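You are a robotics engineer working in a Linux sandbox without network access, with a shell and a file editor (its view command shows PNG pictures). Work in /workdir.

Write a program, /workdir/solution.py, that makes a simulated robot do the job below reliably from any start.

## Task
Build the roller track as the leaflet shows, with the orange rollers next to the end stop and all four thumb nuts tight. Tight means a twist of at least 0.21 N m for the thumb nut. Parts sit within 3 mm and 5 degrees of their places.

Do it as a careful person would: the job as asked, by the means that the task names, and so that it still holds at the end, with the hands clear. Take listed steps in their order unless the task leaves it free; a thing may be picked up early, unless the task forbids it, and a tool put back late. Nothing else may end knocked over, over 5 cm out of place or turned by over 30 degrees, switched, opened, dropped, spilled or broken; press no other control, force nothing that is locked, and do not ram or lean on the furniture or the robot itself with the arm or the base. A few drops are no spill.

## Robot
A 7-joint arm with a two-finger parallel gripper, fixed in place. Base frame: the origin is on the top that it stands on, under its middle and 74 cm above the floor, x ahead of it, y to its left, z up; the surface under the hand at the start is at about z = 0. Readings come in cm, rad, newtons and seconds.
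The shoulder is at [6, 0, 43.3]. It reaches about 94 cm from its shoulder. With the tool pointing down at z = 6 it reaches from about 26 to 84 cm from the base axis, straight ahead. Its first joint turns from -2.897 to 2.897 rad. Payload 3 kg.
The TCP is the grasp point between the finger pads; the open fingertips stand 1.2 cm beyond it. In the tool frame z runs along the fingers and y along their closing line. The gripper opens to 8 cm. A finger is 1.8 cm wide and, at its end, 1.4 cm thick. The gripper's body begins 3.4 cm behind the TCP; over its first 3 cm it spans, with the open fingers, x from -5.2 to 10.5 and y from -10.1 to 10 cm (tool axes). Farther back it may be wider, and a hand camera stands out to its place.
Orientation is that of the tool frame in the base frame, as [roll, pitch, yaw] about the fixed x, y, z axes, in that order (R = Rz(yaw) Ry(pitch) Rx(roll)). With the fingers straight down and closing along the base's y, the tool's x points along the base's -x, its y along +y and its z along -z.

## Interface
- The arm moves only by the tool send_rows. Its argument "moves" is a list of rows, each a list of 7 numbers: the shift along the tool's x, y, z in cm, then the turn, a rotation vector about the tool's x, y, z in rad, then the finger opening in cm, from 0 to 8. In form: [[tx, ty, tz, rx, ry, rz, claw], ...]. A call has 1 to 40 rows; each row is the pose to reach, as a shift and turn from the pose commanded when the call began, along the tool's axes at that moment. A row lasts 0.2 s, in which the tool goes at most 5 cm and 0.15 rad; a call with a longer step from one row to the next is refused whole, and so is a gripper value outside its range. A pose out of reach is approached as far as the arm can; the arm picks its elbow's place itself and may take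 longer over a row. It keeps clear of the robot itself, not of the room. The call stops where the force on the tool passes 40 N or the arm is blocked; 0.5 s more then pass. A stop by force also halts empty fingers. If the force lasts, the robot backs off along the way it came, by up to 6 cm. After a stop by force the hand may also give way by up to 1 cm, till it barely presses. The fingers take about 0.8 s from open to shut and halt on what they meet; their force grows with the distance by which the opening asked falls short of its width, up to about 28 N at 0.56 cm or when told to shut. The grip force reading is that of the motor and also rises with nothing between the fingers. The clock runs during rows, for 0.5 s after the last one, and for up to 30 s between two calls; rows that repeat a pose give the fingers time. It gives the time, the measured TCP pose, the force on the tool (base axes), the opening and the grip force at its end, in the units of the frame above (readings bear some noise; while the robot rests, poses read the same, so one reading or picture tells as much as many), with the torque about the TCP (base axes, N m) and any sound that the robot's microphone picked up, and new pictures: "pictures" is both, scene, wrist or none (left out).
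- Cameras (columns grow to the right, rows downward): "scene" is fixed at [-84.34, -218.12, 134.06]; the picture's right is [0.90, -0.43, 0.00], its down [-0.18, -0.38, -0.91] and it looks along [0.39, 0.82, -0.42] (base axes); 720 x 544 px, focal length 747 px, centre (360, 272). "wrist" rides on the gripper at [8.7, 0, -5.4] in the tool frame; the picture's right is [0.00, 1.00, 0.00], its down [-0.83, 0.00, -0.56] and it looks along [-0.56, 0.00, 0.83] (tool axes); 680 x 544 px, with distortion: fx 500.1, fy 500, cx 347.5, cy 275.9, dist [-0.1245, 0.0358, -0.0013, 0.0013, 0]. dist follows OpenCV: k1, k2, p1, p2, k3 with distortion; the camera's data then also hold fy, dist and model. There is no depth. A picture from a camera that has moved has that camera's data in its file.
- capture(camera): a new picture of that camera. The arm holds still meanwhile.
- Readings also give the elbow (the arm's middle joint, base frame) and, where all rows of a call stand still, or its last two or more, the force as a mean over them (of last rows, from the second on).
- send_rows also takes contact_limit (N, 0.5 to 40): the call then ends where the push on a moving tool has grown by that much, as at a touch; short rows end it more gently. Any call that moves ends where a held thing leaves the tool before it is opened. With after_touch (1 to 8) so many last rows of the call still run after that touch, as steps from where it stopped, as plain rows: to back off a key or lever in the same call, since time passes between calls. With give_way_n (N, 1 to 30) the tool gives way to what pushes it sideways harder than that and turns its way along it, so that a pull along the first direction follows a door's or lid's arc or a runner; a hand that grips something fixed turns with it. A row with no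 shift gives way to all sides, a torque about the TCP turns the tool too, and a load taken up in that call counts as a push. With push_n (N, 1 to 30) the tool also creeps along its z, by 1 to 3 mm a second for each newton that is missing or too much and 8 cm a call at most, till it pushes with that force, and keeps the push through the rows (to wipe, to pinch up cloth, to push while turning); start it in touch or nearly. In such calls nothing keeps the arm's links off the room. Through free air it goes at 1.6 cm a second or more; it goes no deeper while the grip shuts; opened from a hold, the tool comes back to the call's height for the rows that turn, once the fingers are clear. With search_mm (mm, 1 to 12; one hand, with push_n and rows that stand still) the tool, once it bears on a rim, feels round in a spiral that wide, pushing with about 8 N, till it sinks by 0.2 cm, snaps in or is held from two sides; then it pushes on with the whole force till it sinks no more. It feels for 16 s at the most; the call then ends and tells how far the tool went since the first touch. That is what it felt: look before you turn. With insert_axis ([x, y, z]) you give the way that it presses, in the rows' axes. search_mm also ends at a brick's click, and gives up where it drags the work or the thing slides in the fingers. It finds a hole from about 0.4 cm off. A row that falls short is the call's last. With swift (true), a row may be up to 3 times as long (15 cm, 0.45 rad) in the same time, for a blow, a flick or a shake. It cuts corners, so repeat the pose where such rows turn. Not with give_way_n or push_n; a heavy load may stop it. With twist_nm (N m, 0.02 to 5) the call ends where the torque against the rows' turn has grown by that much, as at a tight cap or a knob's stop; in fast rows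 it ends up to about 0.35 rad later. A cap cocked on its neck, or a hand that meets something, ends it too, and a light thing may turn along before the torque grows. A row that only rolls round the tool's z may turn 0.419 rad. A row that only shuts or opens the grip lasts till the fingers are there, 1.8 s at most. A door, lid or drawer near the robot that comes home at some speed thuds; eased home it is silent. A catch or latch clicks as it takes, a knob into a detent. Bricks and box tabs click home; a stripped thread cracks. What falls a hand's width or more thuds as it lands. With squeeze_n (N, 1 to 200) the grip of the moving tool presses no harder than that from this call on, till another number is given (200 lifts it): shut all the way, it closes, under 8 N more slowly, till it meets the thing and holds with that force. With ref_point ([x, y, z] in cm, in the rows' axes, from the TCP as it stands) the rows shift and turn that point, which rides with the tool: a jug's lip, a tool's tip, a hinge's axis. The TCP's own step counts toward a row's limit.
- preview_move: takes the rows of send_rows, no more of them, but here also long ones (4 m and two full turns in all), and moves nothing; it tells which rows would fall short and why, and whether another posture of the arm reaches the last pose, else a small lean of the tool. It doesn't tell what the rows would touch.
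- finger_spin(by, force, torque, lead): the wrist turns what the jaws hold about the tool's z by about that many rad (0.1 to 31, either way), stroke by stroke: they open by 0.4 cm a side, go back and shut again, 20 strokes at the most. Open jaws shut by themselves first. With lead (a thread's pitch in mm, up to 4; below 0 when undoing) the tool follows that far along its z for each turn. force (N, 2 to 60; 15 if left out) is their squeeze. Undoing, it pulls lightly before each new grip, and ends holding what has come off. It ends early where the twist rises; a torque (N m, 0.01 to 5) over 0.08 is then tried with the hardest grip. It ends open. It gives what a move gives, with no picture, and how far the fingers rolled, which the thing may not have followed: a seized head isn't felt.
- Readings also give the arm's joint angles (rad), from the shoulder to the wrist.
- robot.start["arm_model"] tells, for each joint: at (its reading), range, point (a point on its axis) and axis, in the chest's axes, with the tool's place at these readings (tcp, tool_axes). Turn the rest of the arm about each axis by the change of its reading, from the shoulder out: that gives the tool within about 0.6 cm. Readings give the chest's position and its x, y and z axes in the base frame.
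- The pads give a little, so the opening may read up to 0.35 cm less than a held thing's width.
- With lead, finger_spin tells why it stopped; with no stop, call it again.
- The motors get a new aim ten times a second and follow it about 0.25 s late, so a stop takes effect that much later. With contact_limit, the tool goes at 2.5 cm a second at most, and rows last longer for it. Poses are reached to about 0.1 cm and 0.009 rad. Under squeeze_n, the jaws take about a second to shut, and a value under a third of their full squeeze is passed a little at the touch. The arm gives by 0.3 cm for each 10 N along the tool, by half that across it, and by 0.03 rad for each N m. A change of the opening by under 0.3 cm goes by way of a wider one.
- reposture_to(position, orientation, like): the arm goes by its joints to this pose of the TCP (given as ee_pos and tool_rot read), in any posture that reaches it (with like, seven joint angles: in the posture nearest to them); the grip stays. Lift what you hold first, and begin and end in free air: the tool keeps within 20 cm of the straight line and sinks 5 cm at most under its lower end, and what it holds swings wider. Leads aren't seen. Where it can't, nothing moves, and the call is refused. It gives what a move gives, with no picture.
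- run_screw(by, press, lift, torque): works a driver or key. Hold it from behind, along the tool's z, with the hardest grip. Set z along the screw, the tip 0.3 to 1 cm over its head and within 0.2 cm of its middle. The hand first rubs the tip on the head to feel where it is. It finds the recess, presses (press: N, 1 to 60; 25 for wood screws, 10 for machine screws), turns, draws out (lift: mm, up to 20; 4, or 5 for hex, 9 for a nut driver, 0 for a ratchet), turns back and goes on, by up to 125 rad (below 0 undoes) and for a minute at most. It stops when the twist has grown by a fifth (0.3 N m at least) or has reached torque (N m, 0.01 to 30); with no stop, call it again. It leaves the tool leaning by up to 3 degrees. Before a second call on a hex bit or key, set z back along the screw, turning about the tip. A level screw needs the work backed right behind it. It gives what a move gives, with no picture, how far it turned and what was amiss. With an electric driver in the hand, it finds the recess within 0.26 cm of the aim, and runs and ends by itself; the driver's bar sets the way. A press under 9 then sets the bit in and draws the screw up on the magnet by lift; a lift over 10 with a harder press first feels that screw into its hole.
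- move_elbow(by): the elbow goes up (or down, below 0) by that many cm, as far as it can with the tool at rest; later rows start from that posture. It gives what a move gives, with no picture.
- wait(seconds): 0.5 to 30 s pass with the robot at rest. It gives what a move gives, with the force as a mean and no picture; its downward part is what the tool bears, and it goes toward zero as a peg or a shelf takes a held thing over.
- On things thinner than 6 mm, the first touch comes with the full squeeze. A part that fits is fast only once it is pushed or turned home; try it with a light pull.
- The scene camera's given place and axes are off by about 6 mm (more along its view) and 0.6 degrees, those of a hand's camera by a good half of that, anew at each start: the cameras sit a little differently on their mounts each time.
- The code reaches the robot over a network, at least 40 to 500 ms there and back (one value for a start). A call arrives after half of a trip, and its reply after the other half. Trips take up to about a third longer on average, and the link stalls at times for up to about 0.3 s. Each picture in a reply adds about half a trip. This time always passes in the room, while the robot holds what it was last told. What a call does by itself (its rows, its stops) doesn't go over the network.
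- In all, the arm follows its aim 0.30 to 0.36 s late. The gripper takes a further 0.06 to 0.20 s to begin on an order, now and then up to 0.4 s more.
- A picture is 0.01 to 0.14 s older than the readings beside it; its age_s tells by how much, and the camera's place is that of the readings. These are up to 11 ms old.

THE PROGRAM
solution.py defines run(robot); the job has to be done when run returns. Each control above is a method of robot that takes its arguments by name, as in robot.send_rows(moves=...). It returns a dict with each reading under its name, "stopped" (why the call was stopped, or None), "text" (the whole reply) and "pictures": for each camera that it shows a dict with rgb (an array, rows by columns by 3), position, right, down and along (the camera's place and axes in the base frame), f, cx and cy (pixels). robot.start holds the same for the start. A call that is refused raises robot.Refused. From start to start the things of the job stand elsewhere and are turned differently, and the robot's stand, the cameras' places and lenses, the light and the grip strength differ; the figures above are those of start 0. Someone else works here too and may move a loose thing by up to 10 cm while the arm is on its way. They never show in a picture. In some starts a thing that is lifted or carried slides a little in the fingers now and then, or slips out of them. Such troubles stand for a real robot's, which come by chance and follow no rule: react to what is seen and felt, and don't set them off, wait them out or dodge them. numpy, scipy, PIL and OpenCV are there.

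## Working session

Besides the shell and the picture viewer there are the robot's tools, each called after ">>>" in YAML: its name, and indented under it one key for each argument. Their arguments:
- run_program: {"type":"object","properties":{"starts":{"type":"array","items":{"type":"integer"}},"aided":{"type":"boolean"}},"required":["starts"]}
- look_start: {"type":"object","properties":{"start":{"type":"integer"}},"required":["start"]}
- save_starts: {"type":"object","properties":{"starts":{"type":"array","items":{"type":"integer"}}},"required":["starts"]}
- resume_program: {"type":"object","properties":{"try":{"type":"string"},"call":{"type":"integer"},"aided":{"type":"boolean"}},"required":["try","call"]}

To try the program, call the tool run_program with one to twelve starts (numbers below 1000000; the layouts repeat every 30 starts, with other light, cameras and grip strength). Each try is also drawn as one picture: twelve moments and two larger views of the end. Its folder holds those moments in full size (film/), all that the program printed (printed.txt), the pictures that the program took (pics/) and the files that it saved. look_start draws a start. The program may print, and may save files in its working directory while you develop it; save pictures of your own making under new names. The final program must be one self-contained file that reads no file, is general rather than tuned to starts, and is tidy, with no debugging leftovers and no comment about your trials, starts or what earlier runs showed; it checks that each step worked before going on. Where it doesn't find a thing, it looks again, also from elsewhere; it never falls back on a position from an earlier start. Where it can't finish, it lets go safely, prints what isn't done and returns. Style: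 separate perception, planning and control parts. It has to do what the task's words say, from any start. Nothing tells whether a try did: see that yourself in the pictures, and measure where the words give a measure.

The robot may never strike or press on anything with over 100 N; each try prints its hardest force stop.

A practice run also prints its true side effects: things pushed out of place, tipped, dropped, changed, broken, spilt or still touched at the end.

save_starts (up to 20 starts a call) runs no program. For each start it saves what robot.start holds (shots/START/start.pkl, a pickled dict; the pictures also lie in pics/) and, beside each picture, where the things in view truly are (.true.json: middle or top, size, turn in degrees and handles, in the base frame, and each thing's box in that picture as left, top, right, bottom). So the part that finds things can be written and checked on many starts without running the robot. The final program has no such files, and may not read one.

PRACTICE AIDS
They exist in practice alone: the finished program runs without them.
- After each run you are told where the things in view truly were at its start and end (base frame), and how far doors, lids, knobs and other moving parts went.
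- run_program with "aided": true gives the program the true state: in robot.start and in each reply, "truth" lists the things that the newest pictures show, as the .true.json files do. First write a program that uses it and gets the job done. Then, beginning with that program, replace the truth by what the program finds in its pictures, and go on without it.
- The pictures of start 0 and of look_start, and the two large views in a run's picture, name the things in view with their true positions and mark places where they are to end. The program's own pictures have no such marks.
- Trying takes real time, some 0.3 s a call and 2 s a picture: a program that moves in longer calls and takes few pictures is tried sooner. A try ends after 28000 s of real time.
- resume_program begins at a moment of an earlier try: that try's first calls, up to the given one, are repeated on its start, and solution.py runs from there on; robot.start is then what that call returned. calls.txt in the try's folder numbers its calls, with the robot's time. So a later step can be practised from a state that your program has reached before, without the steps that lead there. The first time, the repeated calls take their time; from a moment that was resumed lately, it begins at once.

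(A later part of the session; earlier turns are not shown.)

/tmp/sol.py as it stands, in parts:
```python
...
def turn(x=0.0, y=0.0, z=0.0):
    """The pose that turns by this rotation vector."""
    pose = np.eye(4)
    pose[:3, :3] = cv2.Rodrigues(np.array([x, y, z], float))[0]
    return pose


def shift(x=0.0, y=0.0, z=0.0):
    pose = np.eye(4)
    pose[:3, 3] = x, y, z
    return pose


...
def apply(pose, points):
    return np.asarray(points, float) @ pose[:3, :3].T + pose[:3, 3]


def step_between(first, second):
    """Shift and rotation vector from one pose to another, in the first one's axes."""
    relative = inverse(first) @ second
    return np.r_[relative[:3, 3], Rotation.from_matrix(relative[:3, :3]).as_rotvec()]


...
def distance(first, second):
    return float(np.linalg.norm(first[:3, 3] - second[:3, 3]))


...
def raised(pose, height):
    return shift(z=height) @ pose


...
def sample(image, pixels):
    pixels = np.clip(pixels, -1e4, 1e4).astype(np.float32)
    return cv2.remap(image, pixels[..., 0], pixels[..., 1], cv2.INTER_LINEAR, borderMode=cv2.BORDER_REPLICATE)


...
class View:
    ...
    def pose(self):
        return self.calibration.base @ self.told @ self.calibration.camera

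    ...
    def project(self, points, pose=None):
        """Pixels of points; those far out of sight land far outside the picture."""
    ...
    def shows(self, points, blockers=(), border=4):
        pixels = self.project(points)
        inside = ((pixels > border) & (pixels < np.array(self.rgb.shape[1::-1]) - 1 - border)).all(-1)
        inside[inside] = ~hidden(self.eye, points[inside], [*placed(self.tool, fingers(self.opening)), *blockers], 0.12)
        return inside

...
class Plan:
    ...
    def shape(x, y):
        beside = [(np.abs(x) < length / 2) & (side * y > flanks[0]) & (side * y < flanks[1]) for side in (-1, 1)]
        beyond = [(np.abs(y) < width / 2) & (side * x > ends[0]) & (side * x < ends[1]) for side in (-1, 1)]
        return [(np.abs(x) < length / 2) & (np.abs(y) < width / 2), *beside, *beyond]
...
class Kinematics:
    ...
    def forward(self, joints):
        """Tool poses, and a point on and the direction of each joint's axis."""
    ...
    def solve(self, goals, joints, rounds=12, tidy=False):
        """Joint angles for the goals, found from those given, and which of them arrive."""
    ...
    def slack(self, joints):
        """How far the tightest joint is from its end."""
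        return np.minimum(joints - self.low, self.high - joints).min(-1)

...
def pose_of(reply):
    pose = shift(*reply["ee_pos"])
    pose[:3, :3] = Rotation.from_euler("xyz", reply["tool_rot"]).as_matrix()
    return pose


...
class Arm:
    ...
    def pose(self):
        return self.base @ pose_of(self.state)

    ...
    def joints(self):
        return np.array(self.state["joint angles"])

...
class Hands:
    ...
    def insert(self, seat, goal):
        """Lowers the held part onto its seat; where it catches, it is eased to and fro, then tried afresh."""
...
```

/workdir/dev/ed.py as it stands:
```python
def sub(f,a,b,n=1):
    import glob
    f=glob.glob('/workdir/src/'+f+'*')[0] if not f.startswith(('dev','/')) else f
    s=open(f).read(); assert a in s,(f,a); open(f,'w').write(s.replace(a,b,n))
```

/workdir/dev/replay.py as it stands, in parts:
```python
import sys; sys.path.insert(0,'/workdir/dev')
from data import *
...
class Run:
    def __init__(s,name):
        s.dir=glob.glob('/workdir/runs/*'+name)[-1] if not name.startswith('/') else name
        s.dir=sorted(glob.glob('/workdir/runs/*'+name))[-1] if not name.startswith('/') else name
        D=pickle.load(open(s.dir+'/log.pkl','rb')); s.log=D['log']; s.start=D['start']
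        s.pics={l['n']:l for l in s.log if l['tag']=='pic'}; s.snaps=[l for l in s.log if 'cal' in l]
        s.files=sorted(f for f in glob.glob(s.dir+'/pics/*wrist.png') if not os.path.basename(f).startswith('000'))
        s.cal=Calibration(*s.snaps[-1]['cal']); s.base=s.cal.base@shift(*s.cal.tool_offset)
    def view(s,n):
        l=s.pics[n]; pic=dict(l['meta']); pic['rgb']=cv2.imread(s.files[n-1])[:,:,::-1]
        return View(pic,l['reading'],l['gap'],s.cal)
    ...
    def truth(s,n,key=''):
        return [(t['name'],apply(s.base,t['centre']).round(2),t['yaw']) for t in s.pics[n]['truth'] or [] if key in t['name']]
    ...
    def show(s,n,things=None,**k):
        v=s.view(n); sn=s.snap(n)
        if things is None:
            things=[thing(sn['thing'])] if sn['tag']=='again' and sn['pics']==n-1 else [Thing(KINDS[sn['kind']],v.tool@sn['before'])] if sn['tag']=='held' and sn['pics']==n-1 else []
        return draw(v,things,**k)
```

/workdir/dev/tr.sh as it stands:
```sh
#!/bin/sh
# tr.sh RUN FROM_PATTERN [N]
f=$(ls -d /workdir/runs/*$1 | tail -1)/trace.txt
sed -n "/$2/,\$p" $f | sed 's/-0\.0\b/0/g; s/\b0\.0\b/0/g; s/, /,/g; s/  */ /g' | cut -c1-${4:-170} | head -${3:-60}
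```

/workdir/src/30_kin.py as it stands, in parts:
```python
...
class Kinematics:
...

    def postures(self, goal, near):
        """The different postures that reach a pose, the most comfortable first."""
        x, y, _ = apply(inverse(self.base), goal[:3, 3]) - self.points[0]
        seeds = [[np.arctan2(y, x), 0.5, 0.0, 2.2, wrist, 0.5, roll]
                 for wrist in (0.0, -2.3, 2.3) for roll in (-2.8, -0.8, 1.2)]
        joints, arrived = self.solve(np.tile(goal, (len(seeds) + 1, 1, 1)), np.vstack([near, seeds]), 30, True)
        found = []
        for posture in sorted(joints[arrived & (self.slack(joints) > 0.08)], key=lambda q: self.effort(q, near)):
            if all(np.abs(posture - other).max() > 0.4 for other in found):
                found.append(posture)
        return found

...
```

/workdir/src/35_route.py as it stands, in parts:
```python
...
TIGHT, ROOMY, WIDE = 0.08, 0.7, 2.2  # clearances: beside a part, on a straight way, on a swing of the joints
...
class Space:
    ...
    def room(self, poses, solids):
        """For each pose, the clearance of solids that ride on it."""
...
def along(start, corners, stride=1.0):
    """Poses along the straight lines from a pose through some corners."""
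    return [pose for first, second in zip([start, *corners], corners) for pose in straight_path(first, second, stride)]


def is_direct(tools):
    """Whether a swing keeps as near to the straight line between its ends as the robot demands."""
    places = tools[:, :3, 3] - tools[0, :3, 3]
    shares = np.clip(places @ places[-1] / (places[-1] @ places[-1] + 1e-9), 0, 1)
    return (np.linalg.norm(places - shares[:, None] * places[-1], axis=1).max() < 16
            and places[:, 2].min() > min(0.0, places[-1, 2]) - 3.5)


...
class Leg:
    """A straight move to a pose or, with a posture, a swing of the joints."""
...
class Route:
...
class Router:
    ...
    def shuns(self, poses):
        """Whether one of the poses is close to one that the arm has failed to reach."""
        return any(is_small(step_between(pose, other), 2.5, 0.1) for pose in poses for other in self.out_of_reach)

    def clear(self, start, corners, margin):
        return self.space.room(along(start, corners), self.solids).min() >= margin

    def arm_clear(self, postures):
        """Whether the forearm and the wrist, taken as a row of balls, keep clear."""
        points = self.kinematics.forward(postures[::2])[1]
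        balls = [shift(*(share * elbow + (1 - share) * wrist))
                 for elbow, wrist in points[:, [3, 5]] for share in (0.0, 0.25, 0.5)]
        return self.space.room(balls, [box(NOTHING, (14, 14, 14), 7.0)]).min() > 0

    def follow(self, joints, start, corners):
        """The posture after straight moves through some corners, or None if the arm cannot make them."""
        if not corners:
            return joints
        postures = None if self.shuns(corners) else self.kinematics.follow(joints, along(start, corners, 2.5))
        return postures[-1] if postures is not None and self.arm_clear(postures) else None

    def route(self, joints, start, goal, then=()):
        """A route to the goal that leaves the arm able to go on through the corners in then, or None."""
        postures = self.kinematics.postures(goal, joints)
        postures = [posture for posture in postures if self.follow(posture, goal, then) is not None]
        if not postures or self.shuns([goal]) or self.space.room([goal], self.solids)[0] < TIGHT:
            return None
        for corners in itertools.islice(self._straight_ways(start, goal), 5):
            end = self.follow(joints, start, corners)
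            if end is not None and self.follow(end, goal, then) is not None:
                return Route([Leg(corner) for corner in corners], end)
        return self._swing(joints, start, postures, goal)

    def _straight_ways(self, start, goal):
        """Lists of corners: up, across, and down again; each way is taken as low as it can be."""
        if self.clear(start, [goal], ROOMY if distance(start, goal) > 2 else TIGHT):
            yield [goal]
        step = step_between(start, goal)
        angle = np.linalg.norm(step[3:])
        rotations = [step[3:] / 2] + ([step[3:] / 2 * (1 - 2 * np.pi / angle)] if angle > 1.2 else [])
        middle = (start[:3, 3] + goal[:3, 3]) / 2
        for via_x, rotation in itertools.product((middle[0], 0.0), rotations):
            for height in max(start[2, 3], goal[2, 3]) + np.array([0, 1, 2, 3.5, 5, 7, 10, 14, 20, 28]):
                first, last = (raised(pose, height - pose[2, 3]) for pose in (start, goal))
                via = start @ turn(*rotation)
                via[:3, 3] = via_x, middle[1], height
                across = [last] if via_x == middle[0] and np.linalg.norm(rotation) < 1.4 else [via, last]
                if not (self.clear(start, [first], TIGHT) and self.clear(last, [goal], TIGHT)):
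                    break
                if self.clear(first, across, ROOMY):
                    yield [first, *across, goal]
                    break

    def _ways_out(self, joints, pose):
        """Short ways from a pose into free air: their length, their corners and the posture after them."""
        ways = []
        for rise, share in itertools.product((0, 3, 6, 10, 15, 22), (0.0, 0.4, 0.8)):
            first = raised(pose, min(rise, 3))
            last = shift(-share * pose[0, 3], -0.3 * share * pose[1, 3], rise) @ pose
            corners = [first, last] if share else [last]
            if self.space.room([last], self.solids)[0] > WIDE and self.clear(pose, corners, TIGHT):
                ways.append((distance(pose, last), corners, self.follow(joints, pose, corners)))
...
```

View /tmp/o.png

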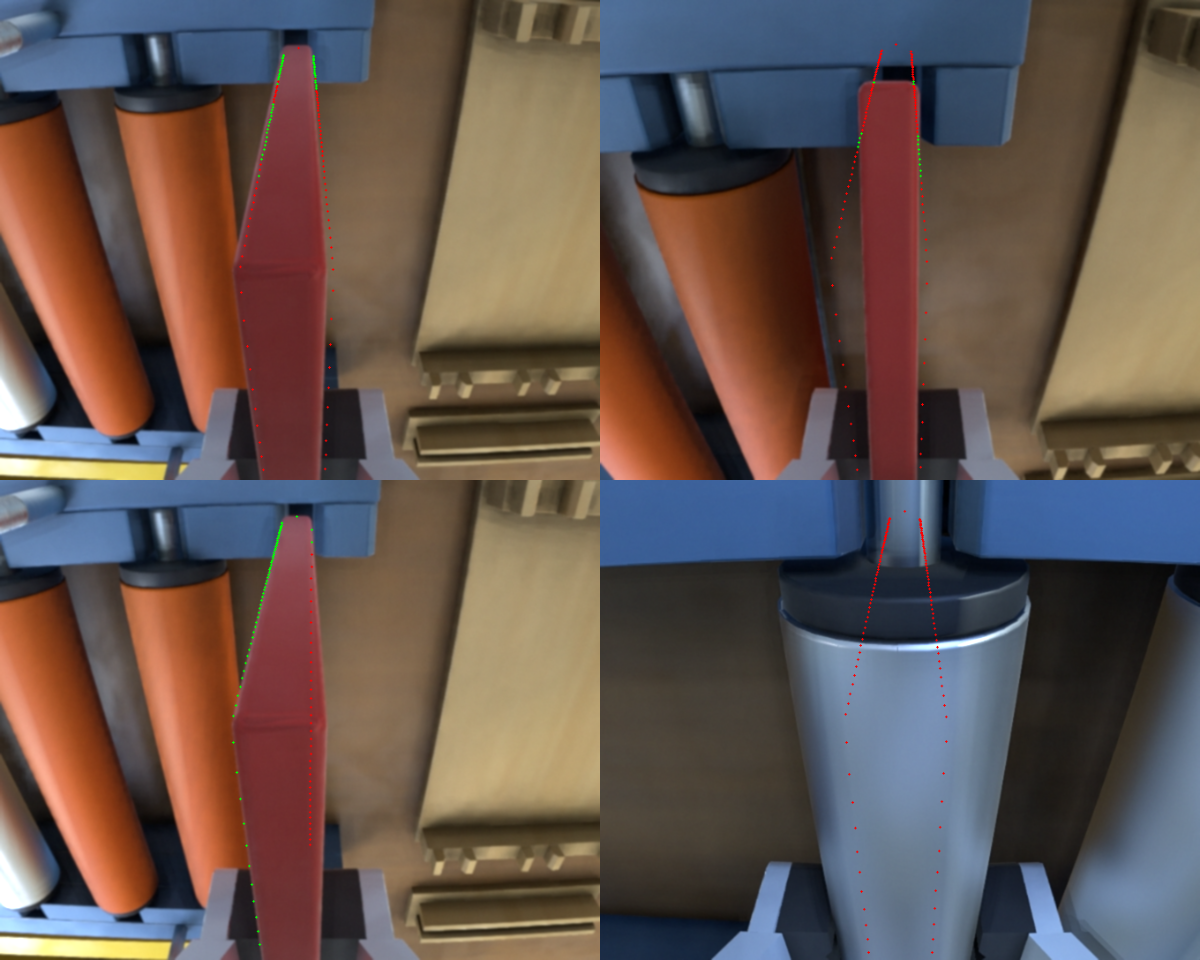

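```bash
cd /workdir; python - <<'E'
import re
s=open('dev/replay.py').read()
s=s.replace("if not os.path.basename(f).startswith('000'))","if not os.path.basename(f).startswith('000')); s.files.sort(key=lambda f:int(os.path.basename(f).split('_')[0]))")
open('dev/replay.py','w').write(s)
E
cat > /tmp/a1.py <<'E'
import sys; sys.path.insert(0,'/workdir/dev')
from replay import *
ims=[]
for name in ('021_start12','021_start1'):
  R=Run(name)
  for sx in (-1,1):
    P=np.array([sx*8,-21.7,5.]); c=[]
    for n in R.pics:
        if n>72: break
        v=R.view(n)
        if v.shows(P[None],border=30)[0]: c.append((np.linalg.norm(v.eye-P),n))
    print(sorted(c)[:4])
    for d,n in sorted(c)[:2]:
        v=R.view(n); x,y=np.meshgrid(np.arange(-1.5,1.5,.01),np.arange(-1.5,1.5,.01))
        pts=P+np.dstack([y,x,0*x]); im=np.clip(sample(v.rgb,v.project(pts))*1.6,0,255).astype(np.uint8)[:,:,::-1].copy()
        for k in (-30,30): im[::6,150+k]=(0,255,255)
        im[150+sx*30,::6]=(0,255,255)
        cv2.putText(im,str((v.eye-P).round(0)),(5,15),0,.45,(255,255,255))
        ims.append(im)
cv2.imwrite('/tmp/o.png',np.vstack([np.hstack(ims[:4]),np.hstack(ims[4:])]))
E
python /tmp/a1.py
```

```text
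[(np.float64(16.3041443914852), 15), (np.float64(20.002851399342205), 13), (np.float64(21.627040266605327), 16), (np.float64(28.7912081986778), 60)]
[(np.float64(16.47856834041896), 15), (np.float64(19.58928103952652), 19), (np.float64(19.93928153758311), 18), (np.float64(19.97638401908546), 13)]
[(np.float64(6.42495208407391), 63), (np.float64(8.468872570637485), 68), (np.float64(9.136818731727699), 62), (np.float64(12.247721957870523), 67)]
[(np.float64(17.864461403518717), 15), (np.float64(21.068134298115936), 25), (np.float64(21.444963438734465), 24), (np.float64(21.495355385316028), 13)]
```

View /tmp/o.png

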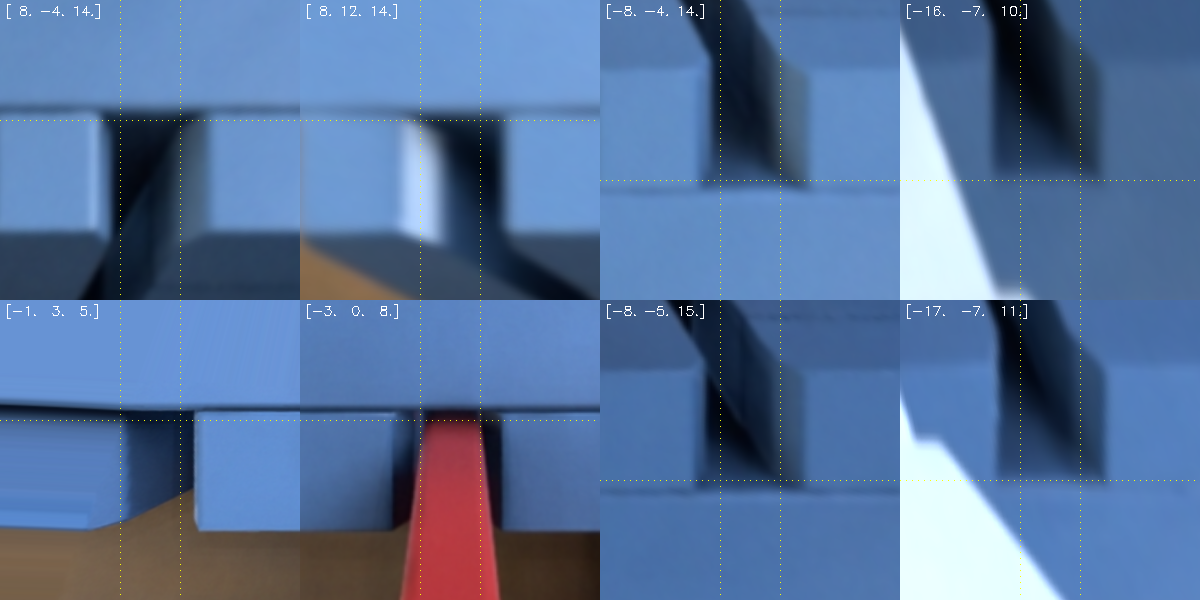

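```bash
cd /workdir; for r in runs/021_* runs/020_* runs/019_* runs/018_*; do awk -v R=$r '/ADVANCE/{k=$4" "$5; if ($3!="ADVANCE") k=$3" "$4; sub(/.*ADVANCE /,"",$0); split($0,a," "); k=a[2]} / take /{t[k]++} / rub /{u[k]++} /hole/{h++} END{printf "%s ",R; for(x in t) printf "%s %d/%d  ",x,u[x],t[x]; print "holes",h}' $r/trace.txt; done; grep -h '!!' runs/021_*/trace.txt | sed 's/.*!!//' | sort | uniq -c; sh dev/tr.sh 021_start13 'ADVANCE thumb' 300 210 | grep -v roll | head -50
```

```text
runs/021_start1 nut 0/4  roller 0/9  bar 2/3  stop 0/1  holes 4
runs/021_start12 roller 2/9  bar 0/11  stop 6/2  holes 
runs/021_start13 nut 0/11  roller 2/11  bar 1/3  stop 0/1  holes 3
runs/021_start20 roller 0/12  bar 2/9  stop 0/1  holes 
runs/021_start4 nut 0/3  roller 0/11  bar 2/4  stop 1/1  holes 3
runs/021_start9 roller 0/23  holes 
runs/018_start1 roller 2/9  stop 0/1  holes 
runs/018_start12 roller 2/9  bar 0/1  stop 2/1  holes 
runs/018_start13 roller 6/10  bar 8/1  stop 0/1  holes 
runs/018_start20 roller 1/11  stop 2/1  holes 
runs/018_start4 roller 3/10  stop 8/1  holes 
runs/018_start9 roller 0/11  bar 1/1  stop 0/1  holes 
     12  _advance Trouble the hand cannot get at a thumb nut
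      1  carry Trouble there is no clear way for the end stop
     22  carry Trouble there is no clear way for the guide bar
      1  insert Trouble the end stop does not go onto its seat
      1  insert Trouble the end stop has slid too far in the fingers
      2  move OutOfReach the arm does not reach a pose
      2  move Slipped the guide bar slipped out of the fingers
      1  move Slipped the orange roller slipped out of the fingers
      1  move Slipped the thumb nut slipped out of the fingers
     34  swing OutOfReach the arm does not reach a pose
      5  take Lost the thumb nut is not where it was
     12  take Trouble the thumb nut has slid too far in the fingers
     28  tighten_nut Trouble the hand has no room to turn the thumb nut
      2  tighten_nut Trouble the thumb nut does not get tight
[ 706 c439] ADVANCE thumb nut on the left far stud
[ 706 c439] take thumb n [-22.37,29.1,0.79] y0.00 s0.92 grip [0,0,-0.7,0,0,-1.57] 5.0 -> thumb nut on the left far stud
[ 717 c443] again True p112 d [0.06,-0.04,0,0,0] s0.88 err [-0.03,0,0.18]
[ 722 c447] creep False left [0.03,-0.11,-0.03] F [0.2,0,0.1] T [-0.01,0.02,-0.02]
[ 724 c448] grip True 2.61 34.3 [-22.34,29.15,1.51]
[ 727 c452] held p113 d [0.009,-0.007,0.088,0] err [0.02,0.02,0.22]
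[ 732 c455] held p114 d [0.013,-0.049,0,0] err [0,0.07,0.25]
[ 743 c460] hole True [8.78,16.16,8.28] F [1.0,1.0,0.3] stopped in row 5: it sank and bears again,or is held from two sides; the commanded pose is now the measured one
[ 750 c462] creep True left [0,0,0.6] F [-3.5,-2.4,1.6] T [0.06,-0.02,0.02]
[ 750 c462] add thumb n [8.7,16.1,7.6] y1.57 s1.00
[ 775 c481] !! tighten_nut Trouble the hand has no room to turn the thumb nut
[ 775 c481] let go at [8.78,16.18,7.74]
[ 778 c483] ADVANCE thumb nut on the left far stud
[ 998 c643] !! tighten_nut Trouble the hand has no room to turn the thumb nut
[ 998 c643] let go at [8.78,15.94,7.76]
[1001 c645] ADVANCE thumb nut on the left far stud
[1082 c709] let go at [8.72,15.97,7.7]
[1086 c712] confirm thumb nut on the left far stud True p115 [([0.02,-0.08,0.05,0,0,0],0.96)] err [-0.03,0.03,0.19]
[1086 c712] ADVANCE thumb nut on the right far stud
[1086 c712] take thumb n [-12.0,45.68,2.7] y0.00 s1.00 grip [0,0,-0.7,0,0,-0.52] 5.0 -> thumb nut on the right far stud
[1092 c715] again False p116 d [0,0,0,0,0] s0.12 err [0.48,-0.88,2.09]
[1092 c715] !! take Lost the thumb nut is not where it was
[1092 c715] let go at [-12.4,45.8,10.73]
[1094 c717] search ['thumb nut'] [-12.0,45.68,2.7]
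[1107 c725] add thumb n [-5.84,22.28,5.65] y0.00 s0.76
[1107 c725] ADVANCE thumb nut on the right far stud
[1107 c725] take thumb n [-5.84,22.28,5.65] y0.00 s0.76 grip [0,0,-0.7,0,0,-1.57] 5.0 -> thumb nut on the right far stud
[1119 c729] again False p120 d [0,0,0,0,0] s0.25 err [-0.97,2.41,4.95]
[1119 c729] !! take Lost the thumb nut is not where it was
[1119 c729] let go at [-5.58,22.16,13.75]
[1122 c731] search ['thumb nut'] [-5.84,22.28,5.65]
[1131 c738] add thumb n [-11.79,45.05,4.37] y0.00 s0.82
[1131 c738] ADVANCE thumb nut on the right far stud
[1131 c738] take thumb n [-11.79,45.05,4.37] y0.00 s0.82 grip [0,0,-0.7,0,0,-3.14] 5.0 -> thumb nut on the right far stud
[1144 c741] again False p124 d [0,0,0,0,0] s0.29 err [0.69,-1.51,3.77]
[1144 c741] !! take Lost the thumb nut is not where it was
[1144 c741] let go at [-11.67,45.28,12.42]
[1146 c743] search ['thumb nut'] [-11.79,45.05,4.37]
[1155 c750] add thumb n [-6.15,23.05,7.86] y0.00 s0.81
[1155 c750] ADVANCE thumb nut on the right far stud
[1155 c750] take thumb n [-6.15,23.05,7.86] y0.00 s0.81 grip [0,0,-0.7,0,0,-1.57] 5.0 -> thumb nut on the right far stud
[1167 c753] again False p128 d [0,0,0,0,0] s0.25 err [-1.29,3.19,7.15]
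[1167 c753] !! take Lost the thumb nut is not where it was
[1167 c753] let go at [-6.1,23.16,15.89]
[1169 c755] search ['thumb nut'] [-6.15,23.05,7.86]
[1224 c775] move off by [0.22,0.28,0.19,0,0,0]
[1246 c794] move off by [0.43,0.09,0.1,0,0,0]
[1248 c796] move off by [-0.38,0.12,-0.09,0,0,0]
[1275 c815] ADVANCE thumb nut on the right far stud
[1275 c815] take thumb n [-14.7,24.52,0.78] y0.00 s0.92 grip [0,0,-0.7,0,0,-2.09] 5.0 -> thumb nut on the right far studawk: fatal: cannot open file `runs/020_start20/trace.txt' for reading: No such file or directory
awk: fatal: cannot open file `runs/019_start20/trace.txt' for reading: No such file or directory
```

```bash
cd /workdir; grep -n 'thumb n\|search' runs/021_start13/trace.txt | head -22 | cut -c1-150; grep -B3 -A4 'Lost' runs/021_start20/trace.txt | cut -c1-150; cat > /tmp/a1.py <<'E'
import sys; sys.path.insert(0,'/workdir/dev')
from replay import *
R=Run('021_start13')
ims=[R.show(n,[]) for n in (116,117,118,119,121,122)]
im=np.vstack([np.hstack(ims[:3]),np.hstack(ims[3:])])
cv2.imwrite('/tmp/o.png',cv2.resize(im,None,fx=1400/im.shape[1],fy=1400/im.shape[1]))
print(R.truth(117,'nut'))
E
python /tmp/a1.py
```

```text
15:[  68 c37]   add thumb n [-12.57, 46.59, 0.76] y0.00 s0.92
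16:[  68 c37]   add thumb n [-14.7, 24.52, 0.78] y0.00 s0.92
17:[  68 c37]   add thumb n [-22.37, 29.1, 0.79] y0.00 s0.92
18:[  68 c37]   add thumb n [-4.77, 20.0, 0.8] y0.00 s0.71
19:[  68 c37] survey ['steel r [0.47, 45.26, 2.33] y0.00 s0.86', 'steel r [0.51, 27.68, 2.38] y-0.00 s0.82', 'steel r [0.52, -28.77, 2.32] y0.00 s0.81
21:[  68 c37]  take thumb n [-4.77, 20.0, 0.8] y0.00 s0.71 grip [0.0, 0.0, -1.1, -0.0, 0.0, -3.14] 5.0 -> parking place
25:[ 110 c52]   !! take Trouble the thumb nut has slid too far in the fingers
29:[ 124 c62] search ['thumb nut'] [-4.75, 19.96, 6.93]
30:[ 131 c69]   add thumb n [-12.0, 45.68, 2.7] y0.00 s1.00
166:[ 527 c326] search ['end stop'] [0.7, -21.46, 10.75]
193:[ 615 c379] search ['guide bar'] [-18.02, 0.25, 0.9]
206:[ 658 c408] search ['guide bar'] [-18.54, 0.48, 6.98]
220:[ 706 c439] ADVANCE thumb nut on the left far stud
221:[ 706 c439]  take thumb n [-22.37, 29.1, 0.79] y0.00 s0.92 grip [0.0, 0.0, -0.7, 0.0, 0.0, -1.57] 5.0 -> thumb nut on the left far stud
229:[ 750 c462]   add thumb n [8.7, 16.1, 7.6] y1.57 s1.00
232:[ 775 c481]   !! tighten_nut Trouble the hand has no room to turn the thumb nut
234:[ 778 c483] ADVANCE thumb nut on the left far stud
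256:[ 998 c643]   !! tighten_nut Trouble the hand has no room to turn the thumb nut
258:[1001 c645] ADVANCE thumb nut on the left far stud
273:[1086 c712]   confirm thumb nut on the left far stud True p115 [([0.02, -0.08, 0.05, 0.0, -0.0, 0.0], 0.96)]  err [-0.03, 0.03, 0.19]
274:[1086 c712] ADVANCE thumb nut on the right far stud
275:[1086 c712]  take thumb n [-12.0, 45.68, 2.7] y0.00 s1.00 grip [-0.0, 0.0, -0.7, -0.0, 0.0, -0.52] 5.0 -> thumb nut on the right far stud
[ 112 c41]   again True p18 d [0.02, 0.02, 0.0, 0.0, 0.0] s1.00  err [-0.02, 0.03, 0.14]
[ 118 c44]   creep False left [-0.13, 0.13, 0.04] F [0.7, 0.5, 0.3] T [0.03, -0.01, -0.01]
[ 119 c45]   grip False 0.0 32.1 [5.08, 10.17, 1.4]
[ 121 c46]   !! take Lost the thumb nut is not where it was
[ 121 c46]   let go at [5.08, 10.17, 1.4]
[ 124 c48] search ['thumb nut'] [4.97, 10.3, 0.76]
[ 133 c55]   add thumb n [-3.14, 7.41, 0.76] y0.00 s0.99
[ 133 c55] ADVANCE steel roller in notch 1
[('thumb nut', array([-12.48,  46.56,   0.61]), 139.0), ('thumb nut', array([-4.87, 19.86,  0.71]), -91.0), ('thumb nut', array([-14.67,  24.46,   0.61]), -179.0)]
```

View /tmp/o.png

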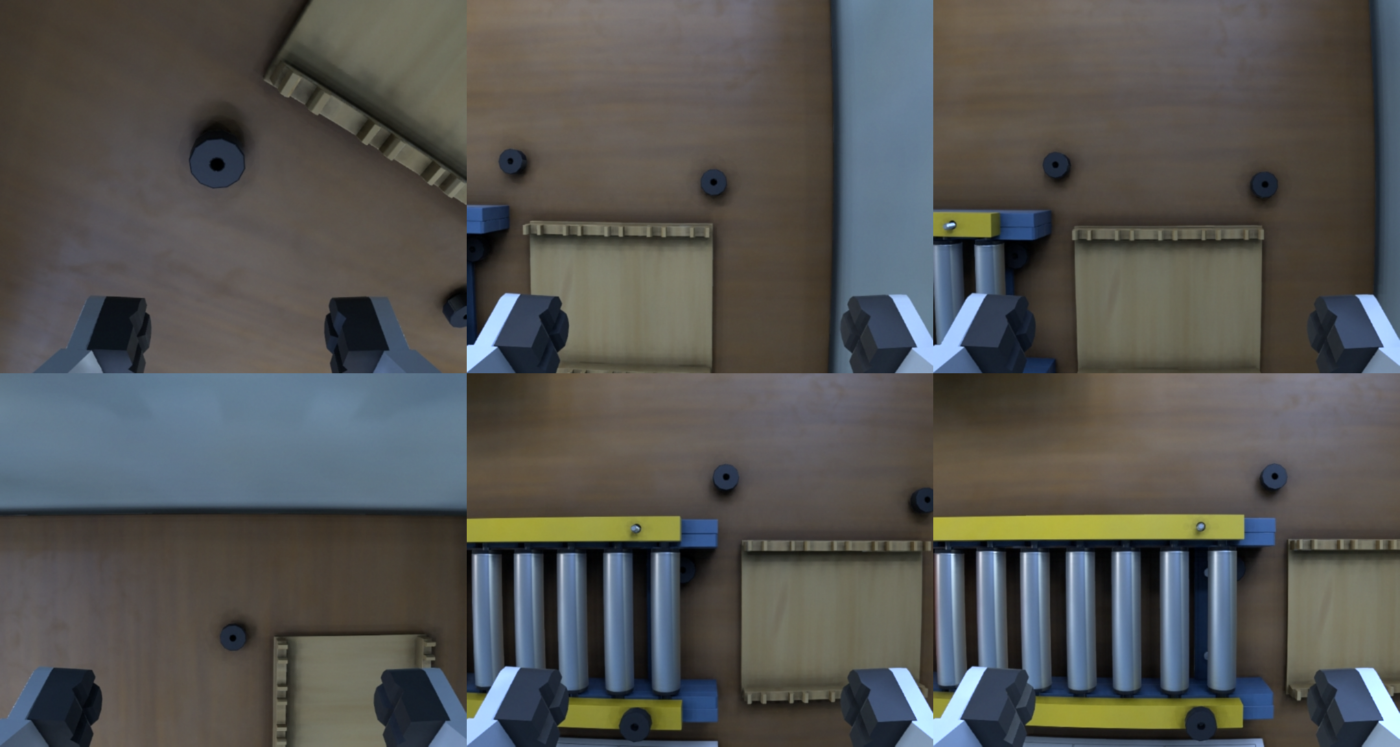

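```bash
cd /workdir; cat > /tmp/a4.py <<'E'
import sys; sys.path.insert(0,'/workdir/dev')
from replay import *
for name in ('021_start1','021_start4','021_start13'):
    R=Run(name); out=[]; last=None
    for l in R.log:
        if l['tag']!='call': continue
        o=l['o']; P=pose_of(o); tw=-np.dot(o['torque'],P[:3,2])
        if l['name']=='send_rows' and last is not None:
            m=l['kw']['moves'][0]; d=step_between(pose_of(last),P)[5]
            if 'twist_nm' in l['kw'] and o['stopped']: out.append('\n  S(%.1f/%.1f z%.2f):%.2f'%(d%(2*np.pi),m[5],apply(R.base,o['ee_pos'])[2],tw))
            elif abs(m[5]-.09)<.001: out.append('%.2f'%tw)
        last=o
    print(name,R.log[-2].get('o',{}).get('finger_force'),' '.join(out)[:1500])
E
python /tmp/a4.py
```

```text
021_start1 None 0.14 0.21 0.23 0.23 0.28 0.44 0.49 0.48 
  S(4.9/5.1 z8.29):-0.26 
  S(0.1/5.1 z8.35):-0.24 
  S(0.1/5.1 z8.34):-0.08 
  S(0.2/5.1 z8.32):-0.19 
  S(0.1/5.1 z8.33):-0.08 
  S(0.3/5.1 z8.40):-0.20 
  S(0.0/0.9 z8.36):-0.20 
  S(0.0/0.9 z8.30):-0.08 
  S(0.3/0.9 z8.35):-0.19 
  S(0.1/5.1 z8.35):-0.05 
  S(0.3/5.1 z8.34):-0.04 
  S(0.0/5.1 z8.32):-0.04 
  S(0.4/0.9 z8.33):-0.19 
  S(0.0/0.9 z8.36):-0.22 
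  S(0.3/0.9 z8.37):-0.26 
  S(0.0/5.1 z8.33):-0.28 
  S(0.0/5.1 z8.41):-0.04 
  S(0.2/5.1 z8.36):-0.15 
  S(0.0/5.1 z8.36):-0.10 
  S(0.4/5.1 z8.35):-0.24 
  S(0.5/5.1 z8.30):-0.43 
  S(0.0/5.1 z8.38):-0.03 
  S(0.0/5.1 z8.36):-0.53 
  S(0.0/5.1 z8.37):-0.55 
  S(0.1/5.1 z8.37):-0.48 
  S(0.1/0.9 z8.36):-0.60 
  S(0.1/5.1 z8.36):-0.60 
  S(0.1/5.1 z8.31):-0.61 
  S(0.0/5.1 z8.29):-0.67 
  S(0.0/2.4 z8.30):-0.60 
  S(0.1/5.1 z8.29):0.24 0.74 
  S(1.9/5.1 z8.26):-0.27 
  S(0.1/5.1 z8.34):0.02 
  S(0.0/1.8 z8.38):-0.52 
  S(0.1/5.1 z8.36):-0.48 
  S(0.0/5.1 z8.34):-0.50 
  S(0.1/5.1 z8.31):-0.50 
  S(0.1/5.1 z8.30):-0.48 
  S(0.0/5.1 z8.34):-0.64 
  S(0.1/5.1 z8.34):-0.62 
  S(0.1/5.1 z8.34):-0.63 
  S(0.1/5.1 z8.32):-0.62 
  S(0.1/5.1 z8.32):-0.63 
  S(0.0/5.1 z8.40):-0.70 
  S(0.0/5.1 z8.34):-0.61 
  S(0.1/5.1 z8.34):-0.44 
  S(0.1/5.1 z8.38):-0.48 
  S(0.0/5.1 z8.37):-0.57 
  S(0.0/0.6 z8.37):-0.36 
  S(0.0/2.1 z8.35):-0.37 
  S(0.5/4.8 z8.35):-0.46 
  S(0.0/0.3 z8.34):-0.06 
  S(0.0/5.1 z8.33):-0.08 
  S(0.0/5.1 z8.37):-0.65 
  S(0.1/5.1 z8.34):-0.55 
  S(0.1/5.1 z8.33):-0.57 

021_start4 0.1 
  S(2.5/5.1 z8.30):0.05 
  S(0.4/5.1 z8.31):-0.15 
  S(0.1/5.1 z8.37):0.06 
  S(0.1/5.1 z8.33):-0.38 
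  S(0.0/5.1 z8.32):-0.37 
  S(0.0/5.1 z8.30):-0.38 
  S(0.1/5.1 z8.34):-0.13 
  S(0.0/5.1 z8.33):-0.10 
  S(0.0/5.1 z8.35):-0.44 
  S(0.4/5.1 z8.34):-0.01 
  S(0.3/5.1 z8.38):-0.00 
  S(0.3/5.1 z8.30):-0.04 
  S(0.3/5.1 z8.37):-0.00 
  S(0.4/5.1 z8.33):-0.00 
  S(0.3/5.1 z8.35):0.05 
  S(0.3/0.6 z8.33):-0.00 
  S(0.3/5.1 z8.36):0.02 
  S(0.3/5.1 z8.37):-0.00 
  S(0.3/5.1 z8.35):0.04 
  S(0.3/5.1 z8.30):0.10 
  S(0.4/5.1 z8.38):-0.00 
  S(0.3/5.1 z8.35):0.03 
  S(0.3/0.6 z8.28):-0.00 
  S(0.4/5.1 z8.37):0.01 
  S(0.1/5.1 z8.36):-0.19 
  S(0.4/5.1 z8.37):0.03 
  S(0.2/0.3 z8.38):0.01 
  S(0.3/5.1 z8.30):0.02 
  S(0.3/5.1 z8.28):0.02 
  S(0.4/5.1 z8.35):-0.01 
  S(0.6/5.1 z8.31):-0.01 
  S(0.3/5.1 z8.27):0.04 
  S(0.3/0.3 z8.32):-0.12 
  S(0.4/5.1 z8.31):-0.09 
  S(0.6/0.6 z8.34):-0.06 
  S(0.3/5.1 z8.37):-0.02 
  S(0.3/5.1 z8.36):-0.00 
  S(0.3/2.1 z8.30):0.00 
  S(0.3/5.1 z8.27):0.01 
  S(0.3/5.1 z8.35):-0.03 
  S(0.4/5.1 z8.32):0.11 0.38 
  S(2.1/2.1 z8.37):-0.19 
  S(0.1/5.1 z8.27):-0.07 
  S(0.2/5.1 z8.32):0.09 0.36 0.41 0.32 0.24 0.27 0.19 0.07 0.10 0.15 0.43 
  S(0.1/5.1 z8.31):-0.01 
  S(0.3/0.3 z8.32):-0.08 0.43 
  S(0.6/0.9 z8.34):-0.08 
  S(0.0/1.5 z8.38):-0.23 
  S(0.3/2.1 z8.38):-0.29 
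  S(0.0/2.7 z8.36):-0.13 
  S(0.0/2.4 z8.36):-0.35 
  S(0.1/5.1 z8.37):-0.35 
  S(0.0/5.1 z8.32):-0.04 
  S(0.1/0.6 z8.37):0.10 
  S(0.0/2.1 z8.37):-0.33 
  S(0.1/2.1 z8.38):0.07 
  
021_start13 0.0 
  S(2.8/5.1 z8.30):-0.26 
  S(0.4/5.1 z8.32):-0.23 
  S(0.4/0.9 z8.29):-0.37 
  S(0.0/5.1 z8.37):-0.46 
  S(0.1/0.3 z8.36):-0.53 
  S(0.0/1.8 z8.32):-0.45 
  S(0.0/0.3 z8.31):-0.34 
  S(0.0/5.1 z8.32):-0.19 
  S(0.1/1.5 z8.39):-0.36 
  S(0.1/1.8 z8.37):-0.11 
  S(0.0/5.1 z8.37):-0.15 
  S(0.0/5.1 z8.33):-0.08 
  S(0.0/5.1 z8.41):-0.13 
  S(0.1/5.1 z8.38):-0.16 
  S(0.1/5.1 z8.29):-0.15 
  S(0.5/5.1 z8.32):-0.26 0.26 0.40 0.32 0.53 
  S(4.8/4.8 z8.25):-0.16 
  S(0.3/0.9 z8.35):-0.27 
  S(0.4/4.8 z8.42):-0.28 
  S(0.4/4.8 z8.37):-0.41 
  S(0.4/1.5 z8.35):-0.54 
  S(0.0/1.5 z8.33):-0.08 
  S(0.0/4.8 z8.30):-0.04 
  S(0.0/4.8 z8.38):-0.07 
  S(0.0/4.8 z8.37):-0.04 
  S(0.0/4.8 z8.35):-0.01 
  S(0.0/4.8 z8.35):-0.05 
  S(0.7/4.8 z8.30):0.05 
  S(0.6/4.8 z8.37):0.06 
  S(0.0/1.5 z8.32):-0.15 
  S(0.3/3.6 z8.34):0.08 0.49 0.46 0.34 0.19 0.11 0.03 
  S(0.3/1.2 z8.33):0.09 
  S(0.2/0.3 z8.38):-0.27 
  S(0.4/1.8 z8.33):0.10 
  S(0.3/0.3 z8.33):-0.19 
  S(0.4/5.1 z8.31):0.05 
  S(0.3/5.1 z8.33):0.20 0.46 0.36 0.37 0.24 0.20 0.12 -0.04 
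  S(0.3/5.1 z8.42):0.13 0.45 0.35 
  S(0.4/1.8 z8.37):0.02 
  S(0.0/5.1 z8.34):-0.34 
  S(0.0/5.1 z8.33):-0.40 
  S(0.0/5.1 z8.42):-0.41 
  S(0.0/5.1 z8.39):-0.42 
  S(0.0/5.1 z8.34):-0.44 
  S(0.0/0.3 z8.40):-0.27 
  S(0.0/5.1 z8.40):-0.49 
  S(0.1/5.1 z8.38):-0.41 
  S(0.0/5.1 z8.37):-0.52 
  S(0.0/5.1 z8.37):-0.46 
  S(0.4/5.1 z8.32):-0.32 
  S(0.4/5.1 z8.42):0.06 
  S(0.3/5.1 z8.39):0.23 0.48 0.24 0.37
```

```bash
cd /workdir; cat dev/ed.py; cat > /tmp/e1.py <<'E'
import sys; sys.path.insert(0,'/workdir/dev')
from ed import sub
# ---------- routing
s=open('/workdir/src/35_route.py').read()
a=s.index('    def route(self, joints, start, goal, then=()):')
s=s[:a]+'''    def route(self, joints, start, goal, then=()):
        """A route to the goal that leaves the arm able to go on through the corners in then, or None."""
        postures = self.kinematics.postures(goal, joints)
        postures = [posture for posture in postures if self.follow(posture, goal, then) is not None]
        if not postures or self.shuns([goal]) or self.space.room([goal], self.solids)[0] < TIGHT:
            return None
        plain = self._plain(joints, start, goal, then)
        if plain and (self.kinematics.is_tidy(plain.joints) or np.abs(plain.joints - joints).max() < 0.3):
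            return plain
        return self._steered(joints, start, postures[:3], goal) or plain

    def _ways(self, start, goal, margin):
        """Lists of corners: up, across, and down again; each way is taken as low as it can be."""
        if self.clear(start, [goal], margin if distance(start, goal) > 2 else TIGHT):
            yield [goal]
        step = step_between(start, goal)
        angle = np.linalg.norm(step[3:])
        half_turns = [start @ turn(*step[3:] / 2) @ turn(z=extra) for extra in (0, np.pi)[:1 + (abs(step[5]) > 0.4)]]
        middle = (start[:3, 3] + goal[:3, 3]) / 2
        for via_x, via in itertools.product((middle[0], 0.0), half_turns):
            for height in max(start[2, 3], goal[2, 3]) + np.array([0, 1, 2, 3.5, 5, 7, 10, 14, 20, 28]):
                first, last = (raised(pose, height - pose[2, 3]) for pose in (start, goal))
                across = [shift(*([via_x, middle[1], height] - via[:3, 3])) @ via, last]
                if via_x == middle[0] and via is half_turns[0] and angle < 2.8:
                    across = [last]
                if not (self.clear(start, [first], TIGHT) and self.clear(last, [goal], TIGHT)):
                    break
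                if self.clear(first, across, margin):
                    yield [first, *across, goal]
                    break

    def _plain(self, joints, start, goal, then):
        """A route of straight moves, on which the arm picks its postures itself."""
        for corners in self._ways(start, goal, ROOMY):
            end = self.follow(joints, start, corners)
            if end is not None and self.follow(end, goal, then) is not None:
                return Route([Leg(corner) for corner in corners], end)
        return None

    def _ways_out(self, joints, pose):
        """Short ways from a pose into free air, each with the posture after it."""
        for rise, share in ((0, 0), (2, 0), (4, 0), (7, 0), (3, 0.3), (7, 0.3), (12, 0), (12, 0.4), (7, 0.8), (20, 0.4)):
            last = shift(-share * pose[0, 3], -0.3 * share * pose[1, 3], rise) @ pose
            corners = [raised(pose, 3), last] if share else [last]
            if self.space.room([last], self.solids)[0] > WIDE and self.clear(pose, corners, TIGHT):
                end = self.follow(joints, pose, corners)
                if end is not None:
                    yield corners, end

    def _steered(self, joints, start, postures, goal):
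        """A route on which the arm, swinging by its joints through free air, goes over to one of the postures."""
        leaving = list(itertools.islice(self._ways_out(joints, start), 2))
        for posture in postures if leaving else []:
            arriving = itertools.islice(self._ways_out(posture, goal), 2)
            for (out, first), (back, last) in zip(itertools.cycle(leaving), arriving):
                for corners in self._ways(out[-1], back[-1], WIDE):
                    swings = self._swings(first, along(out[-1], corners, 2.5)[::-3][::-1], last)
                    if swings:
                        return Route([*map(Leg, out), *swings, *map(Leg, [*back[:-1], goal])], posture)
        return None

    def _swings(self, first, poses, last):
        """The fewest swings from one posture to another that stop at some of the poses on the way, or None."""
        postures, arrived = self.kinematics.solve(np.array(poses), np.linspace(first, last, len(poses) + 1)[1:], 20)
        usable = arrived & (self.kinematics.slack(postures) > 0.04)
        stops = [Leg(pose, posture) for pose, posture in itertools.compress(zip(poses, postures), usable)
                 if not self.shuns([pose])]
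        legs = [Leg(None, first)]
        while legs[-1].pose is not poses[-1]:
            reached = next((k for k in reversed(range(len(stops))) if self._can_swing(legs[-1].posture, stops[k].posture)), None)
            if reached is None:
                return None
            legs.append(stops[reached])
            stops = stops[reached + 1:]
        return legs[1:]

    def _can_swing(self, first, last):
        swing = np.linspace(first, last, 4 + int(14 * np.abs(last - first).max()))
        tools = self.kinematics.forward(swing)[0]
        return is_direct(tools) and self.space.room(tools, self.solids).min() > 0.7 * WIDE and self.arm_clear(swing)
'''
open('/workdir/src/35_route.py','w').write(s)
sub('35','''    """Whether a swing keeps as near to the straight line between its ends as the robot demands."""
    places = tools[:, :3, 3] - tools[0, :3, 3]
    shares = np.clip(places @ places[-1] / (places[-1] @ places[-1] + 1e-9), 0, 1)
    return (np.linalg.norm(places - shares[:, None] * places[-1], axis=1).max() < 16
            and places[:, 2].min() > min(0.0, places[-1, 2]) - 3.5)
''','''    """Whether a swing keeps near to the straight line between its ends, with the fingers downwards."""
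    places = tools[:, :3, 3]
    return (np.linalg.norm(places - np.linspace(places[0], places[-1], len(places)), axis=1).max() < 11
            and places[:, 2].min() > places[[0, -1], 2].min() - 3
            and tools[:, 2, 2].max() < tools[[0, -1], 2, 2].max() + 0.15)
''')
sub('30','''    def postures(self, goal, near):''','''    def is_tidy(self, joints):
        """Whether the elbow is about upright and the wrist not turned over."""
        return abs(joints[2]) < 1.0 and abs(joints[4]) < 1.3

    def postures(self, goal, near):''')
E
python /tmp/e1.py; OMP_NUM_THREADS=1 python /tmp/t7.py 2>&1 | cut -c1-330
```

```text
def sub(f,a,b,n=1):
    import glob
    f=glob.glob('/workdir/src/'+f+'*')[0] if not f.startswith(('dev','/')) else f
    s=open(f).read(); assert a in s,(f,a); open(f,'w').write(s.replace(a,b,n))
021_start4 guide bar on the near rail aim [-14.78  21.71   5.07] q [ 0.41  0.7   0.55  2.78  0.95 -0.43  1.5 ] goals 0 [(0.4, 0, 0, [-47.7, 4.9, 8.4]), (0.4, 1, 0, [-47.7, 4.9, 8.4])]
021_start1 guide bar on the near rail aim [-14.13  11.21   5.06] q [ 1.17  0.62 -0.15  2.56 -0.38 -0.06 -3.18] goals 0 [(1.69, 9, 7, [-8.5, 0.0, 2.5]), (1.82, 10, 7, [-8.5, 0.0, 2.5])]
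021_start13 end stop in its slot aim [ -1.51 -21.61  10.39] q [-0.84  0.42  0.33  2.71 -1.36  0.13  0.82] goals 2 [(-2.31, 12, 7, [-8.5, 0.0, 2.5]), (3.0, 0, 0, [-47.6, -10.1, 8.4])]
Traceback (most recent call last):
  File "/tmp/t7.py", line 17, in <module>
    print('    goal',tool[:3,3].round(1),'hd %.2f'%heading(tool),'straight',len(list(R._straight_ways(P.pose,above))),'out',len(R._ways_out(P.joints,P.pose)),'route',P.carry(seat,g,held,P.joints,P.pose) is not None, [q.round(1).tolist() for q in P.kinematics.postures(above,P.joints)])
                                                                                     ^^^^^^^^^^^^^^^^
AttributeError: 'Router' object has no attribute '_straight_ways'
```

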